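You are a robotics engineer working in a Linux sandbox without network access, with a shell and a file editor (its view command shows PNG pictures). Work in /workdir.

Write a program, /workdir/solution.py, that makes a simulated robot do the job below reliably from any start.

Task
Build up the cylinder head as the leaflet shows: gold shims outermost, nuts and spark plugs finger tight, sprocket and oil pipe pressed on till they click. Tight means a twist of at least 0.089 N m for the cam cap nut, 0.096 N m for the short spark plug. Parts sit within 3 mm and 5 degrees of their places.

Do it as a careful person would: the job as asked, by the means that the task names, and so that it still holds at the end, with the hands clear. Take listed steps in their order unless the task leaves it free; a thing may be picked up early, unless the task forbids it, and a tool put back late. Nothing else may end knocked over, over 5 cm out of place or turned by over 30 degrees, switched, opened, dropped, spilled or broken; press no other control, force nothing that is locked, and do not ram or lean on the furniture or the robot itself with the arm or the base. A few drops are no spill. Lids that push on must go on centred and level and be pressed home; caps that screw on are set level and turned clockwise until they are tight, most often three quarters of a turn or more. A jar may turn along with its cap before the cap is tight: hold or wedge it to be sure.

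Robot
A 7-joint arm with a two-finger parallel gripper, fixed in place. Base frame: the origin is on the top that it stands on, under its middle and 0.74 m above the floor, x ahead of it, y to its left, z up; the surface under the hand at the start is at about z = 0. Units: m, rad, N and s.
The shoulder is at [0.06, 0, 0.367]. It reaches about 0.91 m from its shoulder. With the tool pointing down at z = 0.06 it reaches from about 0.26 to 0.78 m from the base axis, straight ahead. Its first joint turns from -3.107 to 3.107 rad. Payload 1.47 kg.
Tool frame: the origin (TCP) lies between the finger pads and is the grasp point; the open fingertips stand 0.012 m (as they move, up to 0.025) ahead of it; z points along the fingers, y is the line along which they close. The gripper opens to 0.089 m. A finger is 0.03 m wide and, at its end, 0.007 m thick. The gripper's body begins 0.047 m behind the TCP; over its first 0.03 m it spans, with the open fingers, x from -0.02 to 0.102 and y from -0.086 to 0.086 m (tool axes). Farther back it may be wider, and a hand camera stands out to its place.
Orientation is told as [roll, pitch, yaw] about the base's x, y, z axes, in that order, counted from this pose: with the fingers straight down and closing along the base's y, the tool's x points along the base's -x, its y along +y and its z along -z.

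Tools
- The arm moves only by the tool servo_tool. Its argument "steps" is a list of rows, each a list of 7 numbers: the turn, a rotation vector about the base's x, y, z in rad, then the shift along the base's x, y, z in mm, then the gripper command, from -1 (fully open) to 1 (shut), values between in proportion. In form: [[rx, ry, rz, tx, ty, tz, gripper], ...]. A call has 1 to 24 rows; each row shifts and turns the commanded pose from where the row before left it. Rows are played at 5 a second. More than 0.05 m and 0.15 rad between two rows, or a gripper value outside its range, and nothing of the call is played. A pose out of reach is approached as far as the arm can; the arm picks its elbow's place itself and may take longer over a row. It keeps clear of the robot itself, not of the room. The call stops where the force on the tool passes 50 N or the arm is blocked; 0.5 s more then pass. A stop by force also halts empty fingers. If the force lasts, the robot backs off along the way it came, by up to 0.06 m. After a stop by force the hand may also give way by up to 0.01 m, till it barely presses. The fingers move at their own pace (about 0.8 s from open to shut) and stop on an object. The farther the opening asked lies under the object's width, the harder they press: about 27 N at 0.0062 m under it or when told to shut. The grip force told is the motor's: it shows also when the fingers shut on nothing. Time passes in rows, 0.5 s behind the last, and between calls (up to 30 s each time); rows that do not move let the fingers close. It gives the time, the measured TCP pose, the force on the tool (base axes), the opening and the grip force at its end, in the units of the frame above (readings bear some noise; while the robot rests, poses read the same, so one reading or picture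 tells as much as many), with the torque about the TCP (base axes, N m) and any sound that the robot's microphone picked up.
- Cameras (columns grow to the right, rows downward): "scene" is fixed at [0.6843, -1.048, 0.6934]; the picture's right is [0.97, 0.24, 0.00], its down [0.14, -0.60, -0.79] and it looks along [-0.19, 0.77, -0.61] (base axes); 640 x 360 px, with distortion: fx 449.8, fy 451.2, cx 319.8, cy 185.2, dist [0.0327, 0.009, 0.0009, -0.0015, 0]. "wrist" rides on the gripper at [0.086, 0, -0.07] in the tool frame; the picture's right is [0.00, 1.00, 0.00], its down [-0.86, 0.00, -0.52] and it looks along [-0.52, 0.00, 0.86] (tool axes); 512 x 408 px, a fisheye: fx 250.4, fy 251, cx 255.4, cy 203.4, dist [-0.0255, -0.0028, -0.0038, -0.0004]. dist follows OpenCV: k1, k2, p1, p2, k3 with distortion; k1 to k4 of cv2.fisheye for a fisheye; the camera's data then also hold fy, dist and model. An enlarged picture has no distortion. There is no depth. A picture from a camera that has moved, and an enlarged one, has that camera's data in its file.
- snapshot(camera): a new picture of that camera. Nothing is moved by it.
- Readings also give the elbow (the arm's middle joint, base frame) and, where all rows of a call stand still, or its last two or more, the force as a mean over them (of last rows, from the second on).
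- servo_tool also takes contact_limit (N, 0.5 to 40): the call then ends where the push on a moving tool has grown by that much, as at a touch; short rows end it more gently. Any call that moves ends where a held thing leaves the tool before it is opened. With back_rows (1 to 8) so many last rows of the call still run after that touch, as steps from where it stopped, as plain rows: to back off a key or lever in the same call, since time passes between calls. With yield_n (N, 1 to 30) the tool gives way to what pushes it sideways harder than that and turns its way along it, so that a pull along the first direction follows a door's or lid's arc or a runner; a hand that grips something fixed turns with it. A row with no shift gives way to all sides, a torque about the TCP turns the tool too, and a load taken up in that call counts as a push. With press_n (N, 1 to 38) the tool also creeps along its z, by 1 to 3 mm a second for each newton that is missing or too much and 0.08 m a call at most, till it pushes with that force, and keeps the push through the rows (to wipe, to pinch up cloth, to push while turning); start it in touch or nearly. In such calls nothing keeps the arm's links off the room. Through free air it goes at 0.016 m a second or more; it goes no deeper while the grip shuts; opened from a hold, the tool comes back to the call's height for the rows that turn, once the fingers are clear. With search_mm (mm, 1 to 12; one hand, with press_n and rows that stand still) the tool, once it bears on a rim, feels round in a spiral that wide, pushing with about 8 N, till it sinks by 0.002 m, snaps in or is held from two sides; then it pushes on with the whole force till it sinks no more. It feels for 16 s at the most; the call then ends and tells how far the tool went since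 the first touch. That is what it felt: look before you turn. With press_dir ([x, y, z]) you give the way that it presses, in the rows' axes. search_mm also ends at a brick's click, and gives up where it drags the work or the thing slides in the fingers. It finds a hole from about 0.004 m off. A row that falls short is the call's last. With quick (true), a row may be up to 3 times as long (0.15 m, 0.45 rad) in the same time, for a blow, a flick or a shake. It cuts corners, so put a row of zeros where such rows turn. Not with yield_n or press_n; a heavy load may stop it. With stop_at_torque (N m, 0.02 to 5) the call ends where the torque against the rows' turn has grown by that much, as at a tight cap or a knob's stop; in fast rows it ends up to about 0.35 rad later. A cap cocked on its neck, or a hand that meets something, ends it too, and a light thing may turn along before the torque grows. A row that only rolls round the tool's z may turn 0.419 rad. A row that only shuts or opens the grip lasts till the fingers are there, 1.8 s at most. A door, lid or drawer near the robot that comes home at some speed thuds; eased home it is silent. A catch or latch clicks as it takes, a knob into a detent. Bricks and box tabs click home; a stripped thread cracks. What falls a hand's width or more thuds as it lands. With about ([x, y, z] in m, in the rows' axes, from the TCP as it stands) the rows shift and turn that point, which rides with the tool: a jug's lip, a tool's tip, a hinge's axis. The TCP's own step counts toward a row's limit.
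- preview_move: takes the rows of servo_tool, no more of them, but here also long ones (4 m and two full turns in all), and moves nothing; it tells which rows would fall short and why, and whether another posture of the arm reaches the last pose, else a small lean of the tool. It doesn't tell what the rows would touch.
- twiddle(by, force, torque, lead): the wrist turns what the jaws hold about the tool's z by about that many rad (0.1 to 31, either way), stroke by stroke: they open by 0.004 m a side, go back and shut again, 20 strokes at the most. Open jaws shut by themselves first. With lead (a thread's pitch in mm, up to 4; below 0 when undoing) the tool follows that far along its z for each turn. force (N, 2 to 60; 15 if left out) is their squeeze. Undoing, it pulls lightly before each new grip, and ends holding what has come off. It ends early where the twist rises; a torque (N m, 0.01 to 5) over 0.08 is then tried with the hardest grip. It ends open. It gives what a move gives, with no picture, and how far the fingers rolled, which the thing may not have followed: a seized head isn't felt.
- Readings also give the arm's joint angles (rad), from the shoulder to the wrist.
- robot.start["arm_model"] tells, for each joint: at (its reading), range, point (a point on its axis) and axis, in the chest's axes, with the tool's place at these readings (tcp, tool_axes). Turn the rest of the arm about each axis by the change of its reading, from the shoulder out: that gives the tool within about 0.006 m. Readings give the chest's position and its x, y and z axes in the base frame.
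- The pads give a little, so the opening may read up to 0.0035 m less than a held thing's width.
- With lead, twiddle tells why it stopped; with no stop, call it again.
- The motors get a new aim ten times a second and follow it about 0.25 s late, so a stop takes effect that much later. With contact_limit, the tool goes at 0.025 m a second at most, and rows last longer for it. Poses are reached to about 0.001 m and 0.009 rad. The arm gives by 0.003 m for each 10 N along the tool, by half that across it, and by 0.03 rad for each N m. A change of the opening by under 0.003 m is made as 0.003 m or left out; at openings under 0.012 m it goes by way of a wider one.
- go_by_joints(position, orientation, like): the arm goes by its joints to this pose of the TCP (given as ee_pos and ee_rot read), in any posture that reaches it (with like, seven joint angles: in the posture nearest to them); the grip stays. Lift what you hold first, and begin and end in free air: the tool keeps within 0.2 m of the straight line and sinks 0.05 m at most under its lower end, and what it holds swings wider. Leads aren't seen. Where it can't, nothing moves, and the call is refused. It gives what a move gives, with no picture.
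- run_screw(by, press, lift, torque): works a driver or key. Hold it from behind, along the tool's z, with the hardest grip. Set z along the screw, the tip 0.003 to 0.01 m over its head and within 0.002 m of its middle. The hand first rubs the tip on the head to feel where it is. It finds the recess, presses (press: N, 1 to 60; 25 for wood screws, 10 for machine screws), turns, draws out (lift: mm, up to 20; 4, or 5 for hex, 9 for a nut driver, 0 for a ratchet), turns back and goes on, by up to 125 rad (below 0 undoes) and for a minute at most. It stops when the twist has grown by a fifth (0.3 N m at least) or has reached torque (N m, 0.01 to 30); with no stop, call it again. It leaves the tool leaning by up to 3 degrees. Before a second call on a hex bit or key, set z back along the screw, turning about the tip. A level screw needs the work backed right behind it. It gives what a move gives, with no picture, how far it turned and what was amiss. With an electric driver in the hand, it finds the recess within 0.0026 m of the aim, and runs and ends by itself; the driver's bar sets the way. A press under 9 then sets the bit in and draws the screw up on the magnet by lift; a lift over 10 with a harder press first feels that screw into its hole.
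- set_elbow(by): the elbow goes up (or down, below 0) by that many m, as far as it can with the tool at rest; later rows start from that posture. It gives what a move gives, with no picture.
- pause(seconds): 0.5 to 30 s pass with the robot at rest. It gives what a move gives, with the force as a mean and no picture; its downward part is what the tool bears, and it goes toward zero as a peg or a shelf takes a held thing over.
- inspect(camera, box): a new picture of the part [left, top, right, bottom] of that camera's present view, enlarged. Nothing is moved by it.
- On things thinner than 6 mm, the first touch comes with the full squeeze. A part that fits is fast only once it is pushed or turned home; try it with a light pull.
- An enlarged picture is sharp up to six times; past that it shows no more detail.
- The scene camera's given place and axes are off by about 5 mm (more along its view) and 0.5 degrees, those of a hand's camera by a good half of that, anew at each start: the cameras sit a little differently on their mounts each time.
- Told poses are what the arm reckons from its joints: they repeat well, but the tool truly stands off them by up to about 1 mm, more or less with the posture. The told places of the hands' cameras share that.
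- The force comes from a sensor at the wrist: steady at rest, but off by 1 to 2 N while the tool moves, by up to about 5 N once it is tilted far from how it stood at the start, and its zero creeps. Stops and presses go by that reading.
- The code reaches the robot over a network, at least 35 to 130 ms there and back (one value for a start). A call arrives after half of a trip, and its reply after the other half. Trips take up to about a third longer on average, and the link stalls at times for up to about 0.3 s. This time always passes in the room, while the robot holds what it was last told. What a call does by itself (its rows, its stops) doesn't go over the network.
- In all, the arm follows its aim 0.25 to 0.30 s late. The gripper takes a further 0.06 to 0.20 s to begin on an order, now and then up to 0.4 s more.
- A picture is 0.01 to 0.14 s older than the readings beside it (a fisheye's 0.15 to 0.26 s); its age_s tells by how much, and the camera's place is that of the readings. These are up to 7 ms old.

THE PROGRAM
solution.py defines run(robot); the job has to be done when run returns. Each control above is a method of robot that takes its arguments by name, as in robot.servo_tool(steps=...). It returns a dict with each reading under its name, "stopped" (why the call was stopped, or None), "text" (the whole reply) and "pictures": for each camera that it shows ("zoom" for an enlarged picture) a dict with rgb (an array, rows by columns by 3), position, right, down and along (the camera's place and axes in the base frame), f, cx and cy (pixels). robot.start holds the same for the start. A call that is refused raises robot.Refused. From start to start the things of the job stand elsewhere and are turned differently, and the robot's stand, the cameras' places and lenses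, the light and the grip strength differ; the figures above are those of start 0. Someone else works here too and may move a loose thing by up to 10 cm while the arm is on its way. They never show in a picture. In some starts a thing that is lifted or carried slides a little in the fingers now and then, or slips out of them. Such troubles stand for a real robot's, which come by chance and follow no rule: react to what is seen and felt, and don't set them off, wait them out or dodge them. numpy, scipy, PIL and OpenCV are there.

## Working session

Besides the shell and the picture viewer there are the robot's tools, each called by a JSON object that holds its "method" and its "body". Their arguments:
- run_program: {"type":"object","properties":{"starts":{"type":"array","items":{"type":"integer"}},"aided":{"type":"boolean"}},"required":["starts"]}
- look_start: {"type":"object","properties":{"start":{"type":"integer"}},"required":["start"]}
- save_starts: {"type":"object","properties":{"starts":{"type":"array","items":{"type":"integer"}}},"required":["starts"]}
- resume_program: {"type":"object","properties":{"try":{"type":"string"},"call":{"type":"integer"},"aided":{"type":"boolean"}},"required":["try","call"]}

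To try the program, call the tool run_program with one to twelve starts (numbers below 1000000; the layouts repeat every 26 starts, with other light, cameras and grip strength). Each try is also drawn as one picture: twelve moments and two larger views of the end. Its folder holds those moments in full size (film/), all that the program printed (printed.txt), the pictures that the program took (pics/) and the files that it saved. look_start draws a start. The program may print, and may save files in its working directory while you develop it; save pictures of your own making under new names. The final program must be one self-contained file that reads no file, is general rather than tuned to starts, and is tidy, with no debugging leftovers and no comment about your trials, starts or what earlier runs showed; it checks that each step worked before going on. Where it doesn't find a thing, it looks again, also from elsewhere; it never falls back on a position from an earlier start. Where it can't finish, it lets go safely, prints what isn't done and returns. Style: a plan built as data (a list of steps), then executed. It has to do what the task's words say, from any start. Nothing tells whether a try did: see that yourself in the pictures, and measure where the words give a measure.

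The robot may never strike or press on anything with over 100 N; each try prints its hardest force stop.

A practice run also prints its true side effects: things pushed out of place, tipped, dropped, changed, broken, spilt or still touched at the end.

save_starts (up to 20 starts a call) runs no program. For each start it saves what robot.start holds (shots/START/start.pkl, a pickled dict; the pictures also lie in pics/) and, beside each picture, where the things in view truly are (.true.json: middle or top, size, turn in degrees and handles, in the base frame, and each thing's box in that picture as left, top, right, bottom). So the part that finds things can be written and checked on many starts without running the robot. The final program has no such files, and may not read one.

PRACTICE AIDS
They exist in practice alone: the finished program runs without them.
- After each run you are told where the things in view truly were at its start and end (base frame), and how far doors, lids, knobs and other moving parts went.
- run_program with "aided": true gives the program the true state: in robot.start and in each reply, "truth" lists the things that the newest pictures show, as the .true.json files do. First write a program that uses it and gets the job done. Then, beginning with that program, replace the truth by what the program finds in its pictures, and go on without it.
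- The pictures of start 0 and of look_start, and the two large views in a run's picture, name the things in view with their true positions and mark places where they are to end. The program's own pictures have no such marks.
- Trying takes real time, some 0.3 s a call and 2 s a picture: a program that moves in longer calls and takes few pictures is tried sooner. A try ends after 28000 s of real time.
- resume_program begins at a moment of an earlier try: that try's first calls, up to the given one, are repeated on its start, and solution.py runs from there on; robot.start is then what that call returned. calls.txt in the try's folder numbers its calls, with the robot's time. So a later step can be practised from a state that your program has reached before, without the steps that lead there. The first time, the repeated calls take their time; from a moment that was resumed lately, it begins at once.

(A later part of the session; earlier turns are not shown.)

```bash
cd /workdir; cat src/45_find* src/47_parts* src/50_bench*
```

```text
# ---------------------------------------------------------------- finding things

def top_view(view, points):
    pixels = view.project(points)
    return view.sample(view.rgb, pixels), view.shows(pixels)


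def mat_green(view):
    """By how much the mat's green exceeds its red, in this camera's colours."""
    return np.percentile(np.diff(np.log(cv2.blur(view.rgb, (5, 5))[..., :2] + 6.0)), 92)


def board_guesses(view):
    """Likely head frames, the best first: the board has green mat along all four sides and blue shims at one end."""
    cell = 6.0
    area = grid((-1250, 1250), (-1250, 1250), BOARD_TOP, cell)
    rgb, seen = top_view(view, area)
    r, g, b = np.moveaxis(np.log(rgb.astype(np.float32) + 6), -1, 0)
    greenest = mat_green(view)
    mat = seen * np.clip((g - r - greenest + 0.12) / 0.08, 0, 1).astype(np.float32)
    wood = seen * np.clip((r - g + greenest - 0.14) / 0.08, 0, 1).astype(np.float32)
    blue = seen * np.clip((b - r - 0.3) / 0.3, 0, 1).astype(np.float32)
    middle = (np.array(mat.shape) - 1) / 2
    (x0, x1), (y0, y1) = BOARD_X, BOARD_Y
    sides = [((x, x + 330), (y + s * 8, y + s * 36), (x, x + 330), (y - s * 8, y - s * 36)) for x in (x0, 10) for y, s in ((y0, -1), (y1, 1))]
    sides += [((x + s * 8, x + s * 36), BOARD_Y, (x - s * 8, x - s * 36), BOARD_Y) for x, s in ((x0, -1), (x1, 1))]
    guesses = []
    for degrees in range(0, 360, 2):
        warp = cv2.getRotationMatrix2D(tuple(middle), degrees, 1)
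        mats, woods, blues = (cv2.warpAffine(layer, warp, layer.shape) for layer in (mat, wood, blue))

        def mean(layer, x, y):
            size = tuple(max(1, round(abs(span[1] - span[0]) / cell)) for span in (x, y))
            return np.roll(cv2.blur(layer, size), (-round(np.mean(y) / cell), -round(np.mean(x) / cell)), (0, 1))

        score = sum(mean(mats, xo, yo) * (mean(woods, xi, yi) - mean(mats, xi, yi)) for xo, yo, xi, yi in sides)
        score += np.minimum(12 * mean(blues, (POSTS[1] - 20, POSTS[3] + 20), (-46, -6)), 1) - mean(woods, (-90, 90), (-75, 35))
        row, column = np.unravel_index(score.argmax(), score.shape)
        place = area[0, 0, :2] + cell * np.array([column, row])
        guesses.append((score.max(), rot_z(np.radians(degrees)) @ shift(*place)))
    scores = np.array([score for score, _ in guesses])
    peaks = [k for k in np.argsort(-scores) if scores[k] >= np.roll(scores, 8 - k)[:17].max()]
    return [guesses[k][1] for k in peaks[:3]]


def find_head(view, guess):
    """The head frame near the guess, from one picture."""
    fits = [slide(HEAD, guess @ rot_z(a), [view], 45, grain=1.5) for a in np.radians(np.arange(-6, 6.1, 1.5))]
    return refine(HEAD, max(fits, key=lambda fit: fit[0])[1], [view], (4, 3, 2, 1.2), slack=(9, 9, 2, 0.005, 0.005, 0.1))


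def calibrate(views, head):
    """The camera's mounting error and the head frame that together fit all the views best."""
    def poses(x):
        return pose(x[:3]) @ turn(x[3:6]), head @ pose(x[6:9]) @ rot_z(x[9])

    def errors(x):
        mounting, T = poses(x)
        found = [x / (2.5, 2.5, 2.5, 0.006, 0.006, 0.006, 20, 20, 0.5, 0.1)]
        for view, points, target, normals, weight in pairs:
            view.camera = view.told @ mounting
            found.append(((view.project(apply(T, points)) - target) * normals).sum(1) * weight)
        return np.concatenate(found)

    head = levelled(head)
    pairs = []
    for view in views:
        fit = find_head(view, head) if view.shows(view.project(apply(head, HEAD.centre)), 60) else Fit(head)
        if fit.match > 0.5:
            index, pixels, normals = outline(HEAD, fit.pose, view)
            offset, sure = nearest_edges(view, pixels, normals, 2.5)
            weight = np.sqrt(sure / sure.sum()) * 10 / view.scale_at(head[:3, 3])
            pairs.append((view, HEAD.points[index], pixels + offset[:, None] * normals, normals, weight))
    mounting, head = poses(least_squares(errors, np.zeros(10), x_scale=[1] * 3 + [0.01] * 3 + [1] * 3 + [0.01]).x)
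    for view in views:
        view.camera = view.told @ mounting
    return mounting, shift(z=-head[2, 3]) @ head


def find_leaflet(views, head):
    """The leaflet's pose: behind the board, pale on the inside of its outline and with green mat on the outside."""
    along, up = np.linspace(-200, 200, 21), np.linspace(10, 200, 11)
    rim = [np.vstack([np.column_stack([along, 0 * along + d, 0 * along])] + [np.column_stack([0 * up + s * (210 - d), up, 0 * up]) for s in (-1, 1)])
           for d in (4, 12, 30, -5, -12)]
    rim, inside = apply(LEAFLET_LEAN, np.array(rim)), np.array([1, 1, 1, -1.5, -1.5])[:, None]
    layers = []
    for view in views:
        r, g, b = np.moveaxis(np.log(view.rgb.astype(np.float32) + 6), -1, 0)
        mat = np.clip((g - r - mat_green(view) + 0.11) / 0.06, 0, 1)
        pale = np.clip((b - np.median(b[mat > 0.9]) - 0.2) / 0.2, 0, 1) * (r - b < np.median((r - b)[mat > 0.9]) + 0.4)
        layers.append((view, (pale * (1 - mat) - mat).astype(np.float32)))

    def best_of(us, vs, headings):
        best = (-np.inf, None)
        places = box(us, vs, (0, BOARD_TOP))
        for heading in headings:
            points = apply(head, places[:, None, None] + apply(rot_z(heading), rim))
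            total = 0
            for view, layer in layers:
                pixels = view.project(points).reshape(len(places), -1, 2)
                value = (view.sample(layer, pixels) * view.shows(pixels)).reshape(points.shape[:3]) * inside
                total = total + np.minimum(value[:, :3].sum(1), value[:, 3:].sum(1)).clip(-1).sum(1)
            if total.max() > best[0]:
                best = total.max(), (*places[total.argmax()], heading)
        return best[1]

    u, v, z, heading = best_of(np.arange(-400, 400, 12), np.arange(150, 400, 8), np.radians(np.arange(-30, 31, 3)))
    u, v, z, heading = best_of(u + np.arange(-15, 16, 3), v + np.arange(-10, 11, 2), heading + np.radians(np.arange(-3, 3.1, 0.5)))
    return refine(LEAFLET, head @ shift(u, v, z) @ rot_z(heading), views, (25, 16, 10, 6), (20, 20, 9, 0.03, 0.03, 0.05)).pose

def ground(points):
    """The height of the table or the board under points of the head frame."""
    return BOARD_TOP * ((np.abs(points[..., 0]) < BOARD_X[1]) & (points[..., 1] > BOARD_Y[0]) & (points[..., 1] < BOARD_Y[1]))


def resting(shape, attitude):
    """The pose in that attitude with the weight over the origin and the lowest point on z = 0."""
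    return shift(*-apply(attitude, shape.balance)[:2], -apply(attitude, shape.corners)[:, 2].min()) @ attitude


def showing(views, point, border=0):
    return [view for view in views if view.shows(view.project(point), border)]


def tinted(kind, views, points, anywhere=False):
    """How much of the kind's colour shows around the points, from 0 to 1, in the view that shows most."""
    shares = [np.zeros(points.shape[:2])]
    for view in views if kind.tint else ():
        colour = np.clip((np.log(view.rgb + np.float32(12)) @ np.float32(kind.tint) - 0.85) / 0.3, 0, 1)
        blur = 4 * view.scale_at(points.mean((0, 1)))
        shares.append(view.sample(cv2.GaussianBlur(colour * (view.free | anywhere), (0, 0), blur), view.project(points)))
    return np.max(shares, axis=0)


def sweep(kind, views, head, x, y):
    """Places in the ranges (head frame) where a part of that kind may lie, the likeliest first."""
    grain, tile, found = 2.0, 100, []
    poses = [resting(kind.shape, rot_z(a) @ attitude) for attitude, angles in kind.rests for a in angles]
    for u, v in itertools.product(np.arange(*x, tile), np.arange(*y, tile)):
        places = grid((u - 4, u + tile + 4), (v - 4, v + tile + 4), 0, grain)
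        places[..., 2] = ground(places)
        middle = np.array([u + tile / 2, v + tile / 2, 8])
        near = showing(views, apply(head, middle), -60)
        moves = (places - middle) @ head[:3, :3].T
        score = np.max([match_map(kind.shape, head @ pose(middle) @ T, near, moves, grain) for T in poses], axis=0)
        score += 100 * tinted(kind, near, apply(head, places + (0, 0, 6)))
        peaks = (score >= cv2.dilate(score, np.ones((9, 9)))) & (score > 15)
        found += zip(score[peaks], apply(head, places[peaks]))
    places = np.array([place for _, place in sorted(found, key=lambda f: -f[0])])
    return [p for k, p in enumerate(places) if (np.linalg.norm(places[:k, :2] - p[:2], axis=1) > 0.5 * kind.shape.radius + 4).all()]


def identify(kind, place, views, head, screens, reach=8, tries=4):
    """How a part of that kind lies near the place."""
    shape, local = kind.shape, apply(inv(head), place)
    views = showing(views, place, -10)
    guesses = []
    for height in np.unique(ground(local + box((-1, 1), (-1, 1), (0,)) * shape.radius)):
        for (attitude, angles), slope in itertools.product(kind.rests, (0, *kind.props)):
            poses = [shift(*place[:2], height) @ resting(shape, rot_z(a) @ rot_y(slope) @ attitude) for a in angles]
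            slid = [slide(shape, T, views, reach, 1.5) for T in poses]
            scores = np.array([score for score, _ in slid])
            guesses += [(*slid[k], slope) for k in np.flatnonzero(scores >= np.maximum(np.roll(scores, 1), np.roll(scores, -1)))]
    guesses.sort(key=lambda g: -g[0] * (0.9 if g[2] else 1))
    fits = []
    for _, T, slope in guesses[:tries]:
        fit = refine(shape, T, views, slack=(9, 9, 3, 0.1, 0.1, 0.3) if slope else (9, 9, 0.15, 0.003, 0.003, 0.3), screens=screens)
        fit.match -= 0.03 * bool(slope)
        fits.append(fit)
    return max(fits, key=lambda fit: fit.evidence)


def overlap(shape, T, bodies):
    """The share of the shape that lies inside the bodies."""
    points = apply(T, shape.core)
    return np.any([other.distance(apply(inv(S), points)) < 0 for other, S in bodies], axis=0).mean()


def find_parts(wanted, views, head, bodies, x, y, convinces):
    """Looks for so many parts of each kind in the ranges (head frame) and gives the likeliest: (kind, fit)."""
    for view in views:
        view.explain(bodies, head)
    fits = [(kind, identify(kind, place, views, head, bodies))
            for kind, count in wanted.items() for place in sweep(kind, views, head, x, y)[:count + 4]]
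    found = []
    for kind, fit in sorted(fits, key=lambda f: -f[1].evidence / np.sqrt(f[0].shape.girth)):
        others = bodies + [(BOARD, head)] + [(k.shape, f.pose) for k, f in found]
        missing = wanted[kind] > sum(k is kind for k, _ in found)
        if missing and convinces(kind, fit) and overlap(kind.shape, fit.pose, others) < 0.25:
            found.append((kind, fit))
    return found


def right_way_round(kind, T, views, screens):
    """By how much the pictures speak for the pose rather than for its twin, in mm of edge."""
    return sum(sign * refine(kind.shape, guess, [view], (1.2, 0.8, 0.4), (1, 1, 1, 0.02, 0.02, 0.02), screens=screens).evidence
               for view in views for sign, guess in ((1, T), (-1, T @ kind.twin)))


def tint_of(kind, T, views):
    return tinted(kind, views, apply(T, kind.shape.centre)[None, None], anywhere=True).item()


# ---------------------------------------------------------------- the bench: what stands where, and free ways

HAND_MARGINS = np.array([0, 0.3, 1, 2] * 2 + [2, 2, 2, 4, 2, 4, 6])
ELBOW_CREEP = 0.6   # how far the third joint may wander, rad
UNIT_CUBE = box((0, 1), (0, 1), (0, 1)) > 0
ARM_BASE = Shape([rod(100, 330, 68, 12) + (60, 0, 0), box((-140, 142), (-135, 220), (0, 102))], spacing=10)


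@dataclass(eq=False)
class Part:
    kind: Kind
    pose: np.ndarray
    fitted: bool = False    # on the head
    looks: int = 0          # how often it was examined where it now lies
    troubles: int = 0       # tries with it that came to nothing, and times set down

    @property
    def centre(self):
        return apply(self.pose, self.kind.shape.centre)


def corners_of(boxes):
    return np.where(UNIT_CUBE, boxes[:, 1:], boxes[:, :1]).reshape(-1, 3)


def touches(boxes, points, margins):
    points = points[(np.abs(points - (boxes.max((0, 1)) + boxes.min((0, 1))) / 2) < np.ptp(boxes, axis=(0, 1)) / 2 + 20).all(1)]
    x, y, z = points.T.copy()
    for (lo, hi), m in zip(boxes, margins):
        if ((z < hi[2] + m) & (z > lo[2] - m) & (x < hi[0] + m) & (x > lo[0] - m) & (y < hi[1] + m) & (y > lo[1] - m)).any():
            return True
    return False


class Bench:
    """The kit as last seen, and the hand's ways through it."""

    def __init__(self, hand):
        self.hand, self.arm = hand, hand.arm
        self.head = np.eye(4)
        self.leaflet = None
        self.parts = []
        self.held, self.in_hand = None, None

    def move_head(self, head):
        for part in self.parts:
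            if ground(apply(inv(self.head), part.centre)):
                part.pose = head @ inv(self.head) @ part.pose
        self.head = head

    def bodies(self, without=()):
        found = [(HEAD, self.head), (FIXTURES, self.head), (ARM_BASE, np.eye(4))] + [(LEAFLET, self.leaflet)] * (self.leaflet is not None)
        return found + [(part.kind.shape, part.pose) for part in self.parts if part is not self.held and part not in without]

    def obstacles(self, without=()):
        return np.vstack([apply(T, shape.skin) for shape, T in self.bodies(without) + [(PEGS, self.head)]]
                         + [apply(self.head, BOARD.points[BOARD.points[:, 2] > 14])])

    def height_over_ground(self, points):
        return np.minimum(BOARD.distance(apply(inv(self.head), points)), points[:, 2])

    def is_clear(self, tool, boxes, cloud, margin, headroom):
        """Whether the boxes that ride on the tool keep a margin from the cloud, and headroom over board and table."""
        margins = np.append(HAND_MARGINS, 0)[:len(boxes)]
        if (self.height_over_ground(apply(tool, corners_of(boxes))) < np.repeat(margins + headroom, 8).clip(0)).any():
            return False
        return not touches(boxes, apply(inv(tool), cloud), (margins + margin).clip(0))

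    def posture(self, tool, cloud):
        """Joint angles for the pose with the forearm and wrist clear of the room, or None."""
        joints = self.arm.solve(tool)
        if joints is not None:
            points = self.arm.forward(joints)[1]
            links = np.vstack([np.linspace(points[3], points[4], 5)[2:], points[6]])
            high = cloud[(cloud[:, 2] > links[:, 2].min() - 70) & (np.hypot(cloud[:, 0] - 60, cloud[:, 1]) > 80)]
            if links[:, 2].min() > 80 and (np.linalg.norm(high[:, None] - links, axis=-1) > 70).all():
                return joints
        return None

    def hand_volume(self, opening=None):
        boxes = hand_boxes(*sorted((self.hand.opening, opening or self.hand.opening)))
        if self.held:
            corners = apply(self.in_hand, self.held.kind.shape.corners)
            boxes = np.vstack([boxes, [(corners.min(0), corners.max(0))]])
        return boxes

    def way(self, goal, opening):
        """The way up, and the way on to the goal, across as low as is safe: a pose for each row."""
        start, cloud, boxes = self.hand.aim, self.obstacles(), self.hand_volume(opening)
        roll = self.arm.roll_between(start, goal, self.hand.joints[6])
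        nearest = min(NEAREST_WRIST, *(np.linalg.norm(self.arm.wrist_offset(T)) for T in (start, goal)))
        for floor in np.arange(min(start[2, 3], goal[2, 3]), 450, 20):
            up, over = (shift(z=max(0, floor - T[2, 3])) @ T for T in (start, goal))
            across = [self.arm.kept_out(T, nearest) for T in between(up, over, 45, roll, parts=2)]
            if all(self.is_clear(T, boxes, cloud, 8, 34) for T in [up] + across[::-1]):
                rise = between(start, up) + [up] if floor > start[2, 3] else []
                return rise, across[1::2] + ([over] + between(over, goal) if floor > goal[2, 3] else [])
        raise Setback("no free way")

    def straighten(self):
        """Brings the elbow back on top, where the hand has room to sway."""
        hand, cloud, boxes = self.hand, self.obstacles(), self.hand_volume()
        for lift in range(0, 300, 20):
            T = shift(z=lift) @ hand.aim
            joints = self.posture(T, cloud)
            if joints is not None and self.is_clear(T, boxes, cloud, 18, 70):
                hand.line(T)
                hand.by_joints(T, joints)
                return

    def travel(self, goal, opening=None):
        """Goes to the pose. The fingers take the opening where they have room for it."""
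        hand = self.hand
        if abs(hand.joints[2]) > ELBOW_CREEP:
            self.straighten()
        rise, onward = self.way(goal, opening)
        if opening and abs(opening - hand.opening) > 0.7 and hand.follow(rise):
            if abs(opening - hand.opening) < 3.5:   # the fingers make no small changes
                hand.set_opening(opening + 7)
            hand.set_opening(opening)
            rise = []
        if not hand.follow(rise + onward, rests=1):
            raise Setback("stopped on the way")
        hand.settle(goal)

    def viewpoint(self, point, away, side=0.0, slant=0.0):
        """A tool pose whose camera sees the point. `side` turns the camera's side away from outward,
        `slant` turns its sight from straight down toward that side; both give way where the arm needs it."""
        cloud, boxes = self.obstacles(), self.hand_volume()
        choices = itertools.product((0, 0.5, -0.5, 1, -1), (0, 0.3, -0.3, 0.6, -0.6), (1, 1.3))
        for turned, leant, farther in sorted(choices, key=lambda c: abs(c[0]) + 1.2 * abs(c[1]) + 2 * c[2]):
            T = downward(self.arm.outward(point) + side + turned, BEST_SIGHT + slant + leant)
            T = pose(point - apply(T @ pose(CAMERA[:3, 3]) @ rot_y(-BEST_SIGHT), (0, 0, away * farther))) @ T
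            if self.is_clear(T, boxes, cloud, 25, 40) and self.posture(T, cloud) is not None:
                return T
        raise Setback("no place to look from")

    def look(self, point, radius, away, side=0.0, slant=0.0):
        self.travel(self.viewpoint(point, away, side, slant))
        return self.hand.picture(point, radius)
```

```bash
cd /workdir; cat src/55_scout* src/60_grasp*
```

```text
# ---------------------------------------------------------------- looking around

SEARCH_AREA = (-400, 400), (TABLE_EDGE + 2, 230)
STATIONS = [(0, -90), (160, -90), (320, -90), (320, 135), (160, 135), (0, 135), (-160, 135), (-320, 135), (-320, -90), (-160, -90)]
PLAIN, DOUBTFUL, ABSENT = 0.06, -0.04, -0.3     # evidence for a part, as a share of its girth
SEEN = 0.45     # the match at which a thing counts as being where it is expected
HOME = 2.5      # the gap at which a part counts as seated


class Scout:
    """Finds the kit and keeps the bench's picture of it up to date."""

    def __init__(self, bench):
        self.bench, self.hand = bench, bench.hand
        self.mistaken = []      # parts that were not there when looked at from near

    def find_head(self):
        bench, hand = self.bench, self.hand
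        hand.line(shift(z=max(0, 345 - hand.aim[2, 3])) @ hand.aim)
        for bench.head in board_guesses(View(hand.robot.start["pictures"]["scene"])):
            middle = apply(bench.head, (0, -20, DECK))
            above = bench.viewpoint(middle, 400)
            hand.by_joints(above, hand.arm.solve(above))
            views = [hand.picture(middle, 160)]
            fit = find_head(views[0], bench.head)
            if fit.match > 0.55:
                bench.head = levelled(fit.pose)
                views += [bench.look(apply(bench.head, (0, -20, DECK)), 125, 240, *way) for way in ((1.7, -0.3), (-1.7, 0.1))]
                hand.mounting, bench.head = calibrate(views, bench.head)
                return
        raise DeadEnd("the cylinder head was not found")

    def find_head_again(self):
        bench = self.bench
        fit = find_head(bench.look(apply(bench.head, (0, -20, DECK)), 170, 380), bench.head)
        if fit.match > SEEN and distance(fit.pose, bench.head) > 2.5:
            bench.move_head(levelled(fit.pose))

    def survey(self, side=0.0):
        """Looks over the whole bench for the parts that are missing."""
        bench, views, wide = self.bench, [], []
        for u, v in STATIONS:
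            views.append(bench.look(apply(bench.head, (u, v, BOARD_TOP)), 165, 355, side))
            if bench.leaflet is None and v > 0 and abs(u) < 200:
                wide.append(self.hand.picture(apply(bench.head, (u, 270, BOARD_TOP)), 260))
        if wide:
            bench.leaflet = find_leaflet(wide, bench.head)
            bench.parts = [Part(KINDS[name], bench.head @ T, looks=1) for name, T in HOMES]
            for T in bench.head @ SHIM_POSTS:
                shares = [tint_of(kind, T, views) for kind in SHIMS]
                if max(shares) > 0.3:
                    bench.parts.append(Part(SHIMS[np.argmax(shares)], T, looks=1))
        self.take_stock(views, *SEARCH_AREA, DOUBTFUL)

    def search_near(self, place):
        """Looks for missing parts as far around the place as a thing may be moved."""
        u, v, _ = apply(inv(self.bench.head), place)
        views = [self.bench.look(apply(self.bench.head, (u, v, BOARD_TOP)), 175, 355, side) for side in (-0.7, 0.7)]
        self.take_stock(views, (u - 150, u + 150), (max(v - 150, TABLE_EDGE + 2), v + 150), PLAIN)

    def take_stock(self, views, x, y, least):
        bench = self.bench

        def convinces(kind, fit):
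            centre = apply(fit.pose, kind.shape.centre)
            mistakes = sum(part.kind is kind and np.linalg.norm(part.centre - centre) < 10 for part in self.mistaken)
            return fit.evidence > (least + 0.12 * mistakes ** 2) * kind.shape.girth

        self.forget_missing(views)
        wanted = {kind: kind.count - sum(part.kind is kind for part in bench.parts) for kind in KINDS.values() if kind.rests}
        for kind, fit in find_parts({kind: n for kind, n in wanted.items() if n}, views, bench.head, bench.bodies(), x, y, convinces):
            bench.parts.append(Part(kind, fit.pose))

    def forget_missing(self, views):
        """Drops the loose parts that the pictures show not to be where they were."""
        bench = self.bench
        loose = [part for part in bench.parts if part.kind.rests and not part.fitted and part is not bench.held]
        for view in views:
            view.explain(bench.bodies(loose), bench.head)
        for part in loose:
            shape, near = part.kind.shape, showing(views, part.centre, 25)
            fit = refine(shape, part.pose, near, slack=(2, 2, 0.3, 0.01, 0.01, 0.05), screens=bench.bodies([part]))
            if fit.evidence < ABSENT * shape.girth:
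                bench.parts.remove(part)

    def loose_part(self, kind):
        """A part of that kind that has been seen from near: one that gave no trouble, and stands upright if any does."""
        for side in (1.5, -1.5, 0.7, None):
            while loose := [part for part in self.bench.parts if part.kind is kind and not part.fitted]:
                part = min(loose, key=lambda part: part.troubles - 0.9 * abs(part.pose[2, 2]))
                if part.looks or self.examine(part):
                    return part
            if side:
                self.survey(side)
        raise DeadEnd(f"no {kind.name} was found")

    def lose(self, part):
        self.bench.parts.remove(part)
        self.search_near(part.centre)

    def examine(self, part):
        """Sees from two sides how a loose part lies. Tells whether it is there."""
        bench, kind, before = self.bench, part.kind, part.centre
        radius, others = kind.shape.radius + 25, bench.bodies([part])
        views = [bench.look(before, radius, 160 + radius, *way) for way in ((-0.8, -0.5), (0.8, -0.2))]
        for view in views:
            view.explain(others, bench.head)
        fit = refine(kind.shape, part.pose, views, (4, 3, 2, 1.2, 0.8), (3, 3, 0.3, 0.01, 0.01, 0.05), screens=others)
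        if kind.rests:
            fit = max(fit, identify(kind, before, views, bench.head, others, reach=10, tries=9), key=lambda fit: fit.evidence)
        if fit.evidence < PLAIN * kind.shape.girth or kind.tint and tint_of(kind, fit.pose, views) < 0.1:
            self.mistaken.append(part)
            self.lose(part)
            return False
        part.pose = fit.pose
        if kind.twin is not None:
            self.tell_ends(part, views)
        part.looks = 1 + part.looks * (np.linalg.norm(part.centre - before) < 3)
        return True

    def tell_ends(self, part, views):
        bench, others = self.bench, self.bench.bodies([part])
        vote = right_way_round(part.kind, part.pose, views, others)
        along = wrap(heading_of(part.pose[:, 2]) - bench.arm.outward(part.centre))
        for side, slant in itertools.product([wrap(2 * along) / 2], (-0.7, 0.6)):
            if abs(vote) < 25:
                vote += right_way_round(part.kind, part.pose, [bench.look(part.centre, 30, 180, side, slant)], others)
        if vote < 0:
            part.pose = part.pose @ part.kind.twin

    def track(self, part):
        """Corrects the pose of the part under the hand. Tells whether it is still there, as far as can be seen."""
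        shape = part.kind.shape
        view = self.hand.picture(part.centre, shape.radius + 15)
        fit = refine(shape, part.pose, [view], slack=(3, 3, 0.2, 0.01, 0.01, 0.03), screens=self.bench.bodies([part]))
        if fit.length < 2.5 * shape.radius:
            return True
        if fit.match < SEEN or part.kind.tint and tint_of(part.kind, fit.pose, [view]) < 0.05:
            return False
        part.pose = fit.pose
        return True

    def sight_grip(self):
        """Sees how the part sits in the fingers while it still lies where it was."""
        bench, shape = self.bench, self.bench.held.kind.shape
        view = self.hand.picture(apply(self.hand.tool @ bench.in_hand, shape.centre), shape.radius + 10)
        fit = refine(shape, view.tool @ bench.in_hand, [view], (2, 1.2, 0.8), (1.5, 1.5, 0.2, 0.01, 0.01, 0.01), screens=bench.bodies())
        if fit.match > SEEN:
            bench.in_hand = inv(view.tool) @ fit.pose

    def sight_slip(self, view):
        """Sees whether the held part has slid or swung between the pads."""
        bench, shape, axes = self.bench, self.bench.held.kind.shape, view.tool[:3, :3]
        T, screens, pinch = view.tool @ bench.in_hand, bench.bodies(), apply(view.tool, (0, 0, 18))
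        firm = refine(shape, T, [view], (1.2, 0.8), (0.15, 0.15, 0.15, 0.002, 0.002, 0.002), axes, screens)
        starts = [pose(-drop * retreat_of(view.tool)) @ turned_about(T, pinch, swing * axes[:, 1])
                  for drop, swing in ((0, 0), (3, 0), (7, 0), (0, 0.12), (0, -0.12))]
        slid = max((refine(shape, S, [view], slack=(1, 0.3, 3, 0.004, 0.15, 0.004), axes=axes, screens=screens) for S in starts),
                   key=lambda fit: fit.evidence)
        moved = np.linalg.norm(apply(slid.pose, shape.corners) - apply(T, shape.corners), axis=1).max()
        bench.in_hand = inv(view.tool) @ (slid if moved > 1.8 and slid.match > max(firm.match + 0.12, SEEN) else firm).pose

    def sight_head(self, view):
        """The head frame as this picture shows it."""
        bench = self.bench
        screens = [(part.kind.shape, part.pose) for part in bench.parts if part.fitted and part is not bench.held]
        screens += [(bench.held.kind.shape, view.tool @ bench.in_hand)] if bench.held else []
        return refine(HEAD, bench.head, [view], (4, 3, 2, 1.2, 0.8), (3, 3, 0.3, 0.002, 0.002, 0.005), screens=screens)

    def sight_seat(self, step):
        """The head frame and the held part's pose, both from one picture."""
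        bench, shape = self.bench, step.kind.shape
        view = self.hand.picture(apply(step.pose_at(bench.head, step.engage), shape.centre), max(65, shape.radius + 20))
        self.sight_slip(view)
        fit = self.sight_head(view)
        if fit.match < 0.35:
            raise Setback("the head is not where it was")
        if distance(fit.pose, bench.head) > 2.5:
            bench.move_head(levelled(fit.pose))
        return fit.pose, view.tool @ bench.in_hand

    def gauge(self, step):
        """Sees how far the part that was let go is from its seat."""
        bench, part, shape = self.bench, step.part, step.kind.shape
        radius, others, views = max(50, shape.radius + 15), bench.bodies([part]), []
        gaps = np.linspace(0, max(step.gap_of(bench.head, part.pose)[0], step.thread, 3), 3)
        axes = turn(align(EZ, step.out(bench.head)))[:3, :3]
        for way in (None, (1.3, -0.5), (-1.3, -0.5)):
            view = bench.look(part.centre, radius, 150 + radius, *way) if way else self.hand.picture(part.centre, radius)
            head = self.sight_head(view)
            if head.match > 0.35:
                view.camera = bench.head @ inv(head.pose) @ view.camera
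            views.append(view)
            starts = [step.pose_at(bench.head, gap) @ rot_z(roll) for gap in gaps for roll in headings(60 if step.thread else 1, 20)]
            fit = max((refine(shape, T, views, (2, 1.2, 0.8), (0.3, 0.3, 3, 0.01, 0.01, 0.01), axes, others) for T in starts),
                      key=lambda fit: fit.evidence)
            seen = fit.match > SEEN and not (part.kind.tint and tint_of(part.kind, fit.pose, views) < 0.05)
            if seen and step.gap_of(bench.head, fit.pose)[0] < HOME + step.thread * (not step.fast):
                break
        if not seen:
            step.part, step.fast = None, False
            self.lose(part)
            raise Setback("it is not on its seat")
        part.pose = fit.pose

# ---------------------------------------------------------------- choosing how to take a part and where to put it

HOVER = 40.0
LEAN_RANGE = np.radians((-36, 63))
# Room beside each pad, distance of the hand from other things, and the dislike of having no more than that.
ROOMS = ((2.0, -4.0, 3.0), (2.5, 0.3, 1.0), (4.0, 1.2, 0.25), (5.0, 3.0, 0.0))
SET_DOWN_COST, AWKWARD = 1.2, 2.5


@dataclass(eq=False)
class Hold:
    tool: np.ndarray    # in the part's frame
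    width: float
    cost: float = 0.0
    skew: float = 0.0   # how much wider than that the part is until the pads have turned it square

    def boxes(self, gap):
        return hand_boxes(self.width, self.width + self.skew + 2 * gap)

    @property
    def axial(self):
        return self.tool[2, 2] < -0.999 and np.hypot(*self.tool[:2, 3]) < 0.1


@dataclass
class Stance:
    tool: np.ndarray
    opening: float
    cost: float


@dataclass
class Move:
    hold: Hold
    pick: Stance
    put: Stance
    in_hand: np.ndarray     # the part in the tool frame
    to_seat: bool = False

    @property
    def cost(self):
        return self.hold.cost + self.pick.cost + self.put.cost


@lru_cache
def holds_of(kind):
    """Every way of pinching the part in which nothing but the pads touches it."""
    holds = []
    for point, closing, width, dislike in kind.pinches:
        frame = pose(point) @ turn(align(EY, closing) if closing[1] > -1 else PI * EZ)
        boxes = hand_boxes(width + 1.5, width + 1.5)
        for swing, aside, bite in itertools.product(headings(360, 10), (0, -6, 6, -11, 11), kind.bites):
            tool = frame @ rot_y(swing) @ shift(-aside, 0, bite - finger_reach(width))
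            if not touches(boxes, apply(inv(tool), kind.shape.skin), 0 * HAND_MARGINS):
                holds.append(Hold(tool, width, dislike + 0.003 * aside ** 2 + 0.02 * (max(kind.bites) - bite)))
    return holds


def retreat_of(tool):
    """The way out of a pinch: as nearly upward as the pads allow."""
    return unit(EZ - tool[2, 1] * tool[:3, 1])


def hover_of(tool):
    return pose(HOVER * retreat_of(tool)) @ tool


def settled(kind, T, head):
    """How a part that is let go at that pose comes to lie."""
    up = T[:3, :3] @ kind.ups[np.argmax(kind.ups @ T[2, :3])]
    weight = apply(T, kind.shape.balance)
    return shift(*weight[:2], ground(apply(inv(head), weight))) @ resting(kind.shape, turn(align(up, EZ)) @ pose(rotation=T[:3, :3]))


class Planner:
    def __init__(self, bench):
        self.bench, self.arm = bench, bench.arm
        self.shunned = []   # tool poses at which something went wrong

    def ranked(self, tools, extra=0.0):
        """The tool poses that the arm may well reach, the handiest first: (cost, pose)."""
        x, y, z, place = np.moveaxis(tools[:, :3], -1, 0)
        lean, bank = np.arctan2(x[:, 2], -z[:, 2]), np.arcsin(y[:, 2].clip(-1, 1))
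        wrist = (place - 200 * z - self.arm.shoulder)[:, :2]
        side = np.abs(wrap(heading_of(y.T) + PI / 2 - heading_of(wrist.T)))
        stretch = self.arm.stretch(tools)
        cost = extra + lean ** 2 * np.where(lean < 0, 1.6, 0.8) + 5 * bank ** 2 + 0.04 * side ** 2
        cost += 2 * (side - 2.6).clip(0) + 6 * (stretch - 0.92).clip(0)
        for T in self.shunned:
            cost += 0.8 * np.exp(-(((tools - T)[:, :3] / (0.5, 0.5, 0.5, 15)) ** 2).sum((1, 2)))
        valid = ((LEAN_RANGE[0] < lean) & (lean < LEAN_RANGE[1]) & (np.abs(bank) < 0.7) & (side < 3.0)
                 & (stretch < FULL_STRETCH) & (np.linalg.norm(wrist, axis=1) > NEAREST_WRIST))
        return [(cost[k], tools[k]) for k in np.argsort(cost) if valid[k]]

    def room(self, tool, hold, cloud, way_in=np.zeros(3)):
        """The best stance at the pose that the hand can get to from above, or from `way_in`, and leave upward."""
        stance = None
        for gap, margin, dislike in ROOMS:
            boxes, up = hold.boxes(gap), retreat_of(tool)
            path = [0 * up, 12 * up, 25 * up, HOVER * up, HOVER * up + 40 * EZ] + [way_in, way_in / 2] * int(way_in.any())
            if not all(self.bench.is_clear(pose(offset) @ tool, boxes, cloud, margin, min(margin, 0.3)) for offset in path):
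                break
            stance = Stance(tool, hold.width + hold.skew + 2 * gap, dislike)
        return stance

    def best_stance(self, ranked, part, hold, cloud, limit, way_in=np.zeros(3), suits=None):
        best, screens = None, [(shape, inv(T)) for shape, T in self.bench.bodies([part]) if shape.radius > 100]
        for cost, tool in ranked:
            if cost >= limit:
                break
            stance = self.room(tool, hold, cloud, way_in)
            if stance:
                points, eye = apply(tool @ inv(hold.tool), part.kind.shape.core[:8]), apply(hover_of(tool), CAMERA[:3, 3])
                hidden = np.any([shape.hides(apply(S, points), apply(S, eye)) for shape, S in screens], axis=0)
                stance.cost += cost + 1.2 * hidden.mean() * (not way_in.any())
                if (stance.cost < limit and (suits is None or suits(tool @ inv(hold.tool)))
                        and all(self.bench.posture(T, cloud) is not None for T in (tool, hover_of(tool), pose(way_in) @ tool))):
                    best, limit = stance, stance.cost
        return best

    def choose(self, part, holds, puts_for, limit=np.inf, **terms):
        """The cheapest move; `puts_for` ranks the tool poses at which a hold may put the part."""
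        cloud, options, best = self.bench.obstacles([part]), [], None
        for hold in holds:
            picks = self.ranked(part.pose @ part.kind.symmetries @ hold.tool)
            puts = picks and puts_for(hold)
            if puts:
                options.append((hold.cost + picks[0][0] + puts[0][0], hold, picks, puts))
        for least, hold, picks, puts in sorted(options, key=lambda option: option[0]):
            if least >= limit:
                break
            pick = self.best_stance(picks, part, hold, cloud, limit - hold.cost - puts[0][0])
            put = pick and self.best_stance(puts, part, hold, cloud, limit - hold.cost - pick.cost, **terms)
            if put:
                best = Move(hold, pick, put, inv(pick.tool) @ part.pose)
                limit = best.cost
        return best

    def move_for(self, part, step):
        """Straight to the seat where that is handy, else first to a better place or attitude on the bench."""
        direct = self.to_seat(part, step)
        if part.fitted or direct and direct.cost < AWKWARD + part.troubles:
            return direct
        move = self.to_bench(part, step, holds_of(part.kind), direct) or direct
        if move is None or move.pick.cost > AWKWARD:
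            move = self.to_bench(part, step, self.odd_holds(part), move) or move
        return move

    def odd_holds(self, part):
        """Shallow and skewed pinches, for a part that lies where the plain ones can't get it."""
        kind, holds, rng = part.kind, [], np.random.default_rng(part.troubles)
        skin, cloud = apply(part.pose, kind.shape.skin), self.bench.obstacles([part])
        for _ in range(20000):
            point, closing, width, dislike = kind.pinches[rng.integers(len(kind.pinches))]
            frame = part.pose @ rng.choice(kind.symmetries) @ pose(point)
            closing = frame[:3, :3] @ closing
            skew, lean, aside, bite = rng.uniform((-0.7, LEAN_RANGE[0], -13, 2.5), (0.7, 0.9, 13, 6))
            heading = heading_of(closing) + rng.choice((-PI / 2, PI / 2)) + skew * abs(skew) / 0.7
            tool = pose(frame[:3, 3]) @ downward(heading, lean) @ shift(-aside, 0, bite - finger_reach(width))
            if abs(closing[2]) < 0.4 and self.ranked(tool[None]):
                x, y, z = apply(inv(tool), skin).T
                span = 2 * np.abs(y[(np.abs(x) < 16) & (z < finger_reach(width) + 1)]).max(initial=width / 2)
                hold = Hold(inv(part.pose) @ tool, width, dislike + 0.003 * aside ** 2 + 0.2 * (6 - bite) + 2 * skew ** 2, span - width)
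                if span < 80 and self.room(tool, hold, cloud):
                    holds.append(hold)
            if len(holds) == 200:
                break
        return holds

    def to_seat(self, part, step):
        bench, holds = self.bench, holds_of(part.kind)
        if step.thread and (part.fitted or not step.stands):
            cloud, home = bench.obstacles([part]), step.pose_at(bench.head, 0)
            holds = [hold for hold in holds if hold.axial and all(
                bench.is_clear(T, hold.boxes(4), cloud, -1, 0) for T in home @ rolls(12) @ hold.tool)]
        seats = step.pose_at(bench.head, step.thread + step.play - 1.5) @ rolls(ROUND if step.thread else step.kind.spins)
        move = self.choose(part, holds, lambda hold: self.ranked(seats @ hold.tool), way_in=step.out(bench.head) * step.standoff)
        return move and replace(move, to_seat=True)

    def to_bench(self, part, step, holds, rival):
        """A move, cheaper than the rival, that sets the part down on a free spot, as nearly in its final attitude as may be."""
        if not part.kind.rests:
            return None
        spots, top, cloud = self.free_spots(part), step.seat[2, :3], self.bench.obstacles([part])

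        def can_be_raised(T):
            """A part that is left lying must be open to a hand that leans over its top end."""
            T = settled(part.kind, T, self.bench.head)
            if abs(T[2, :3] @ top) > 0.5:
                return True
            probe = pose(apply(T, part.kind.shape.centre) + 3 * EZ) @ downward(heading_of(T[:3, :3] @ top), -0.5) @ shift(z=-25)
            handy = self.ranked(probe[None])
            return bool(handy and handy[0][0] < 0.8 and self.room(probe, Hold(probe, 30), cloud) and self.bench.posture(probe, cloud) is not None)

        limit = rival.cost if rival else np.inf
        return self.choose(part, holds, lambda hold: self.bench_puts(part, hold, spots, top), limit, suits=can_be_raised)

    def put_away(self, part, hold, step):
        """Where a part that is in the hand may be set down."""
        puts = self.bench_puts(part, hold, self.free_spots(part), step.seat[2, :3]) if part.kind.rests else []
        return self.best_stance(puts, part, hold, self.bench.obstacles([part]), np.inf)

    def bench_puts(self, part, hold, spots, top):
        """Ranked tool poses that set the part down. It may be let go leaning by less than would topple it."""
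        kind, found = part.kind, []
        frames = np.array([pose(spot) @ roll for spot in spots for roll in rolls(ROUND)]).reshape(-1, 4, 4)
        turns, corners = np.arccos((kind.ups @ top).clip(-1, 1)), corners_of(hold.boxes(4))
        for (x, y, z), still_to_turn in zip(kind.ups @ hold.tool[:3, :3], turns - turns.min()):
            lean = np.arctan2(x, -z)
            for left in np.radians((0, 10, 20, 28)) if abs(y) < 0.05 else ():
                tool = downward(0, lean - np.sign(lean) * left)
                tool = pose(resting(kind.shape, tool @ inv(hold.tool))[:3, 3] - (tool @ inv(hold.tool))[:3, 3]) @ tool
                if left <= abs(lean) and (apply(tool, corners)[:, 2] > np.repeat(HAND_MARGINS, 8) + 1).all():
                    found += self.ranked(frames @ tool, 3 * left ** 2 + 4 * still_to_turn + SET_DOWN_COST)[:60]
        return sorted(found, key=lambda put: put[0])

    def free_spots(self, part):
        """A few places with room all round, well within reach and near the part."""
        bench = self.bench
        local = grid((-420, 421), (-100, 230), 0, 15).reshape(-1, 3)
        local[:, 2] = ground(local)
        around = box((-1, 1), (-1, 1), (0,)) * (part.kind.shape.radius + 12)
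        local = local[(ground(local[:, None] + around) == local[:, 2:]).all(1)]
        places, cloud = apply(bench.head, local), bench.obstacles([part])
        room = cKDTree(cloud[cloud[:, 2] > BOARD_TOP + 1, :2]).query(places[:, :2])[0] - part.kind.shape.radius
        reach = np.linalg.norm((places - self.arm.shoulder)[:, :2], axis=1)
        cost = (np.linalg.norm(places - part.centre, axis=1) / 400 + (60 - room).clip(0) / 20
                + (np.abs(reach - 500) - 120).clip(0) / 50 + (local[:, 2] == 0) * (0.4 + (-40 - local[:, 1]).clip(0) / 50))
        spots = []
        for k in np.argsort(cost):
            if room[k] > 20 and len(spots) < 5 and all(np.linalg.norm(places[k] - spot) > 60 for spot in spots):
                spots.append(places[k])
        return spots
```

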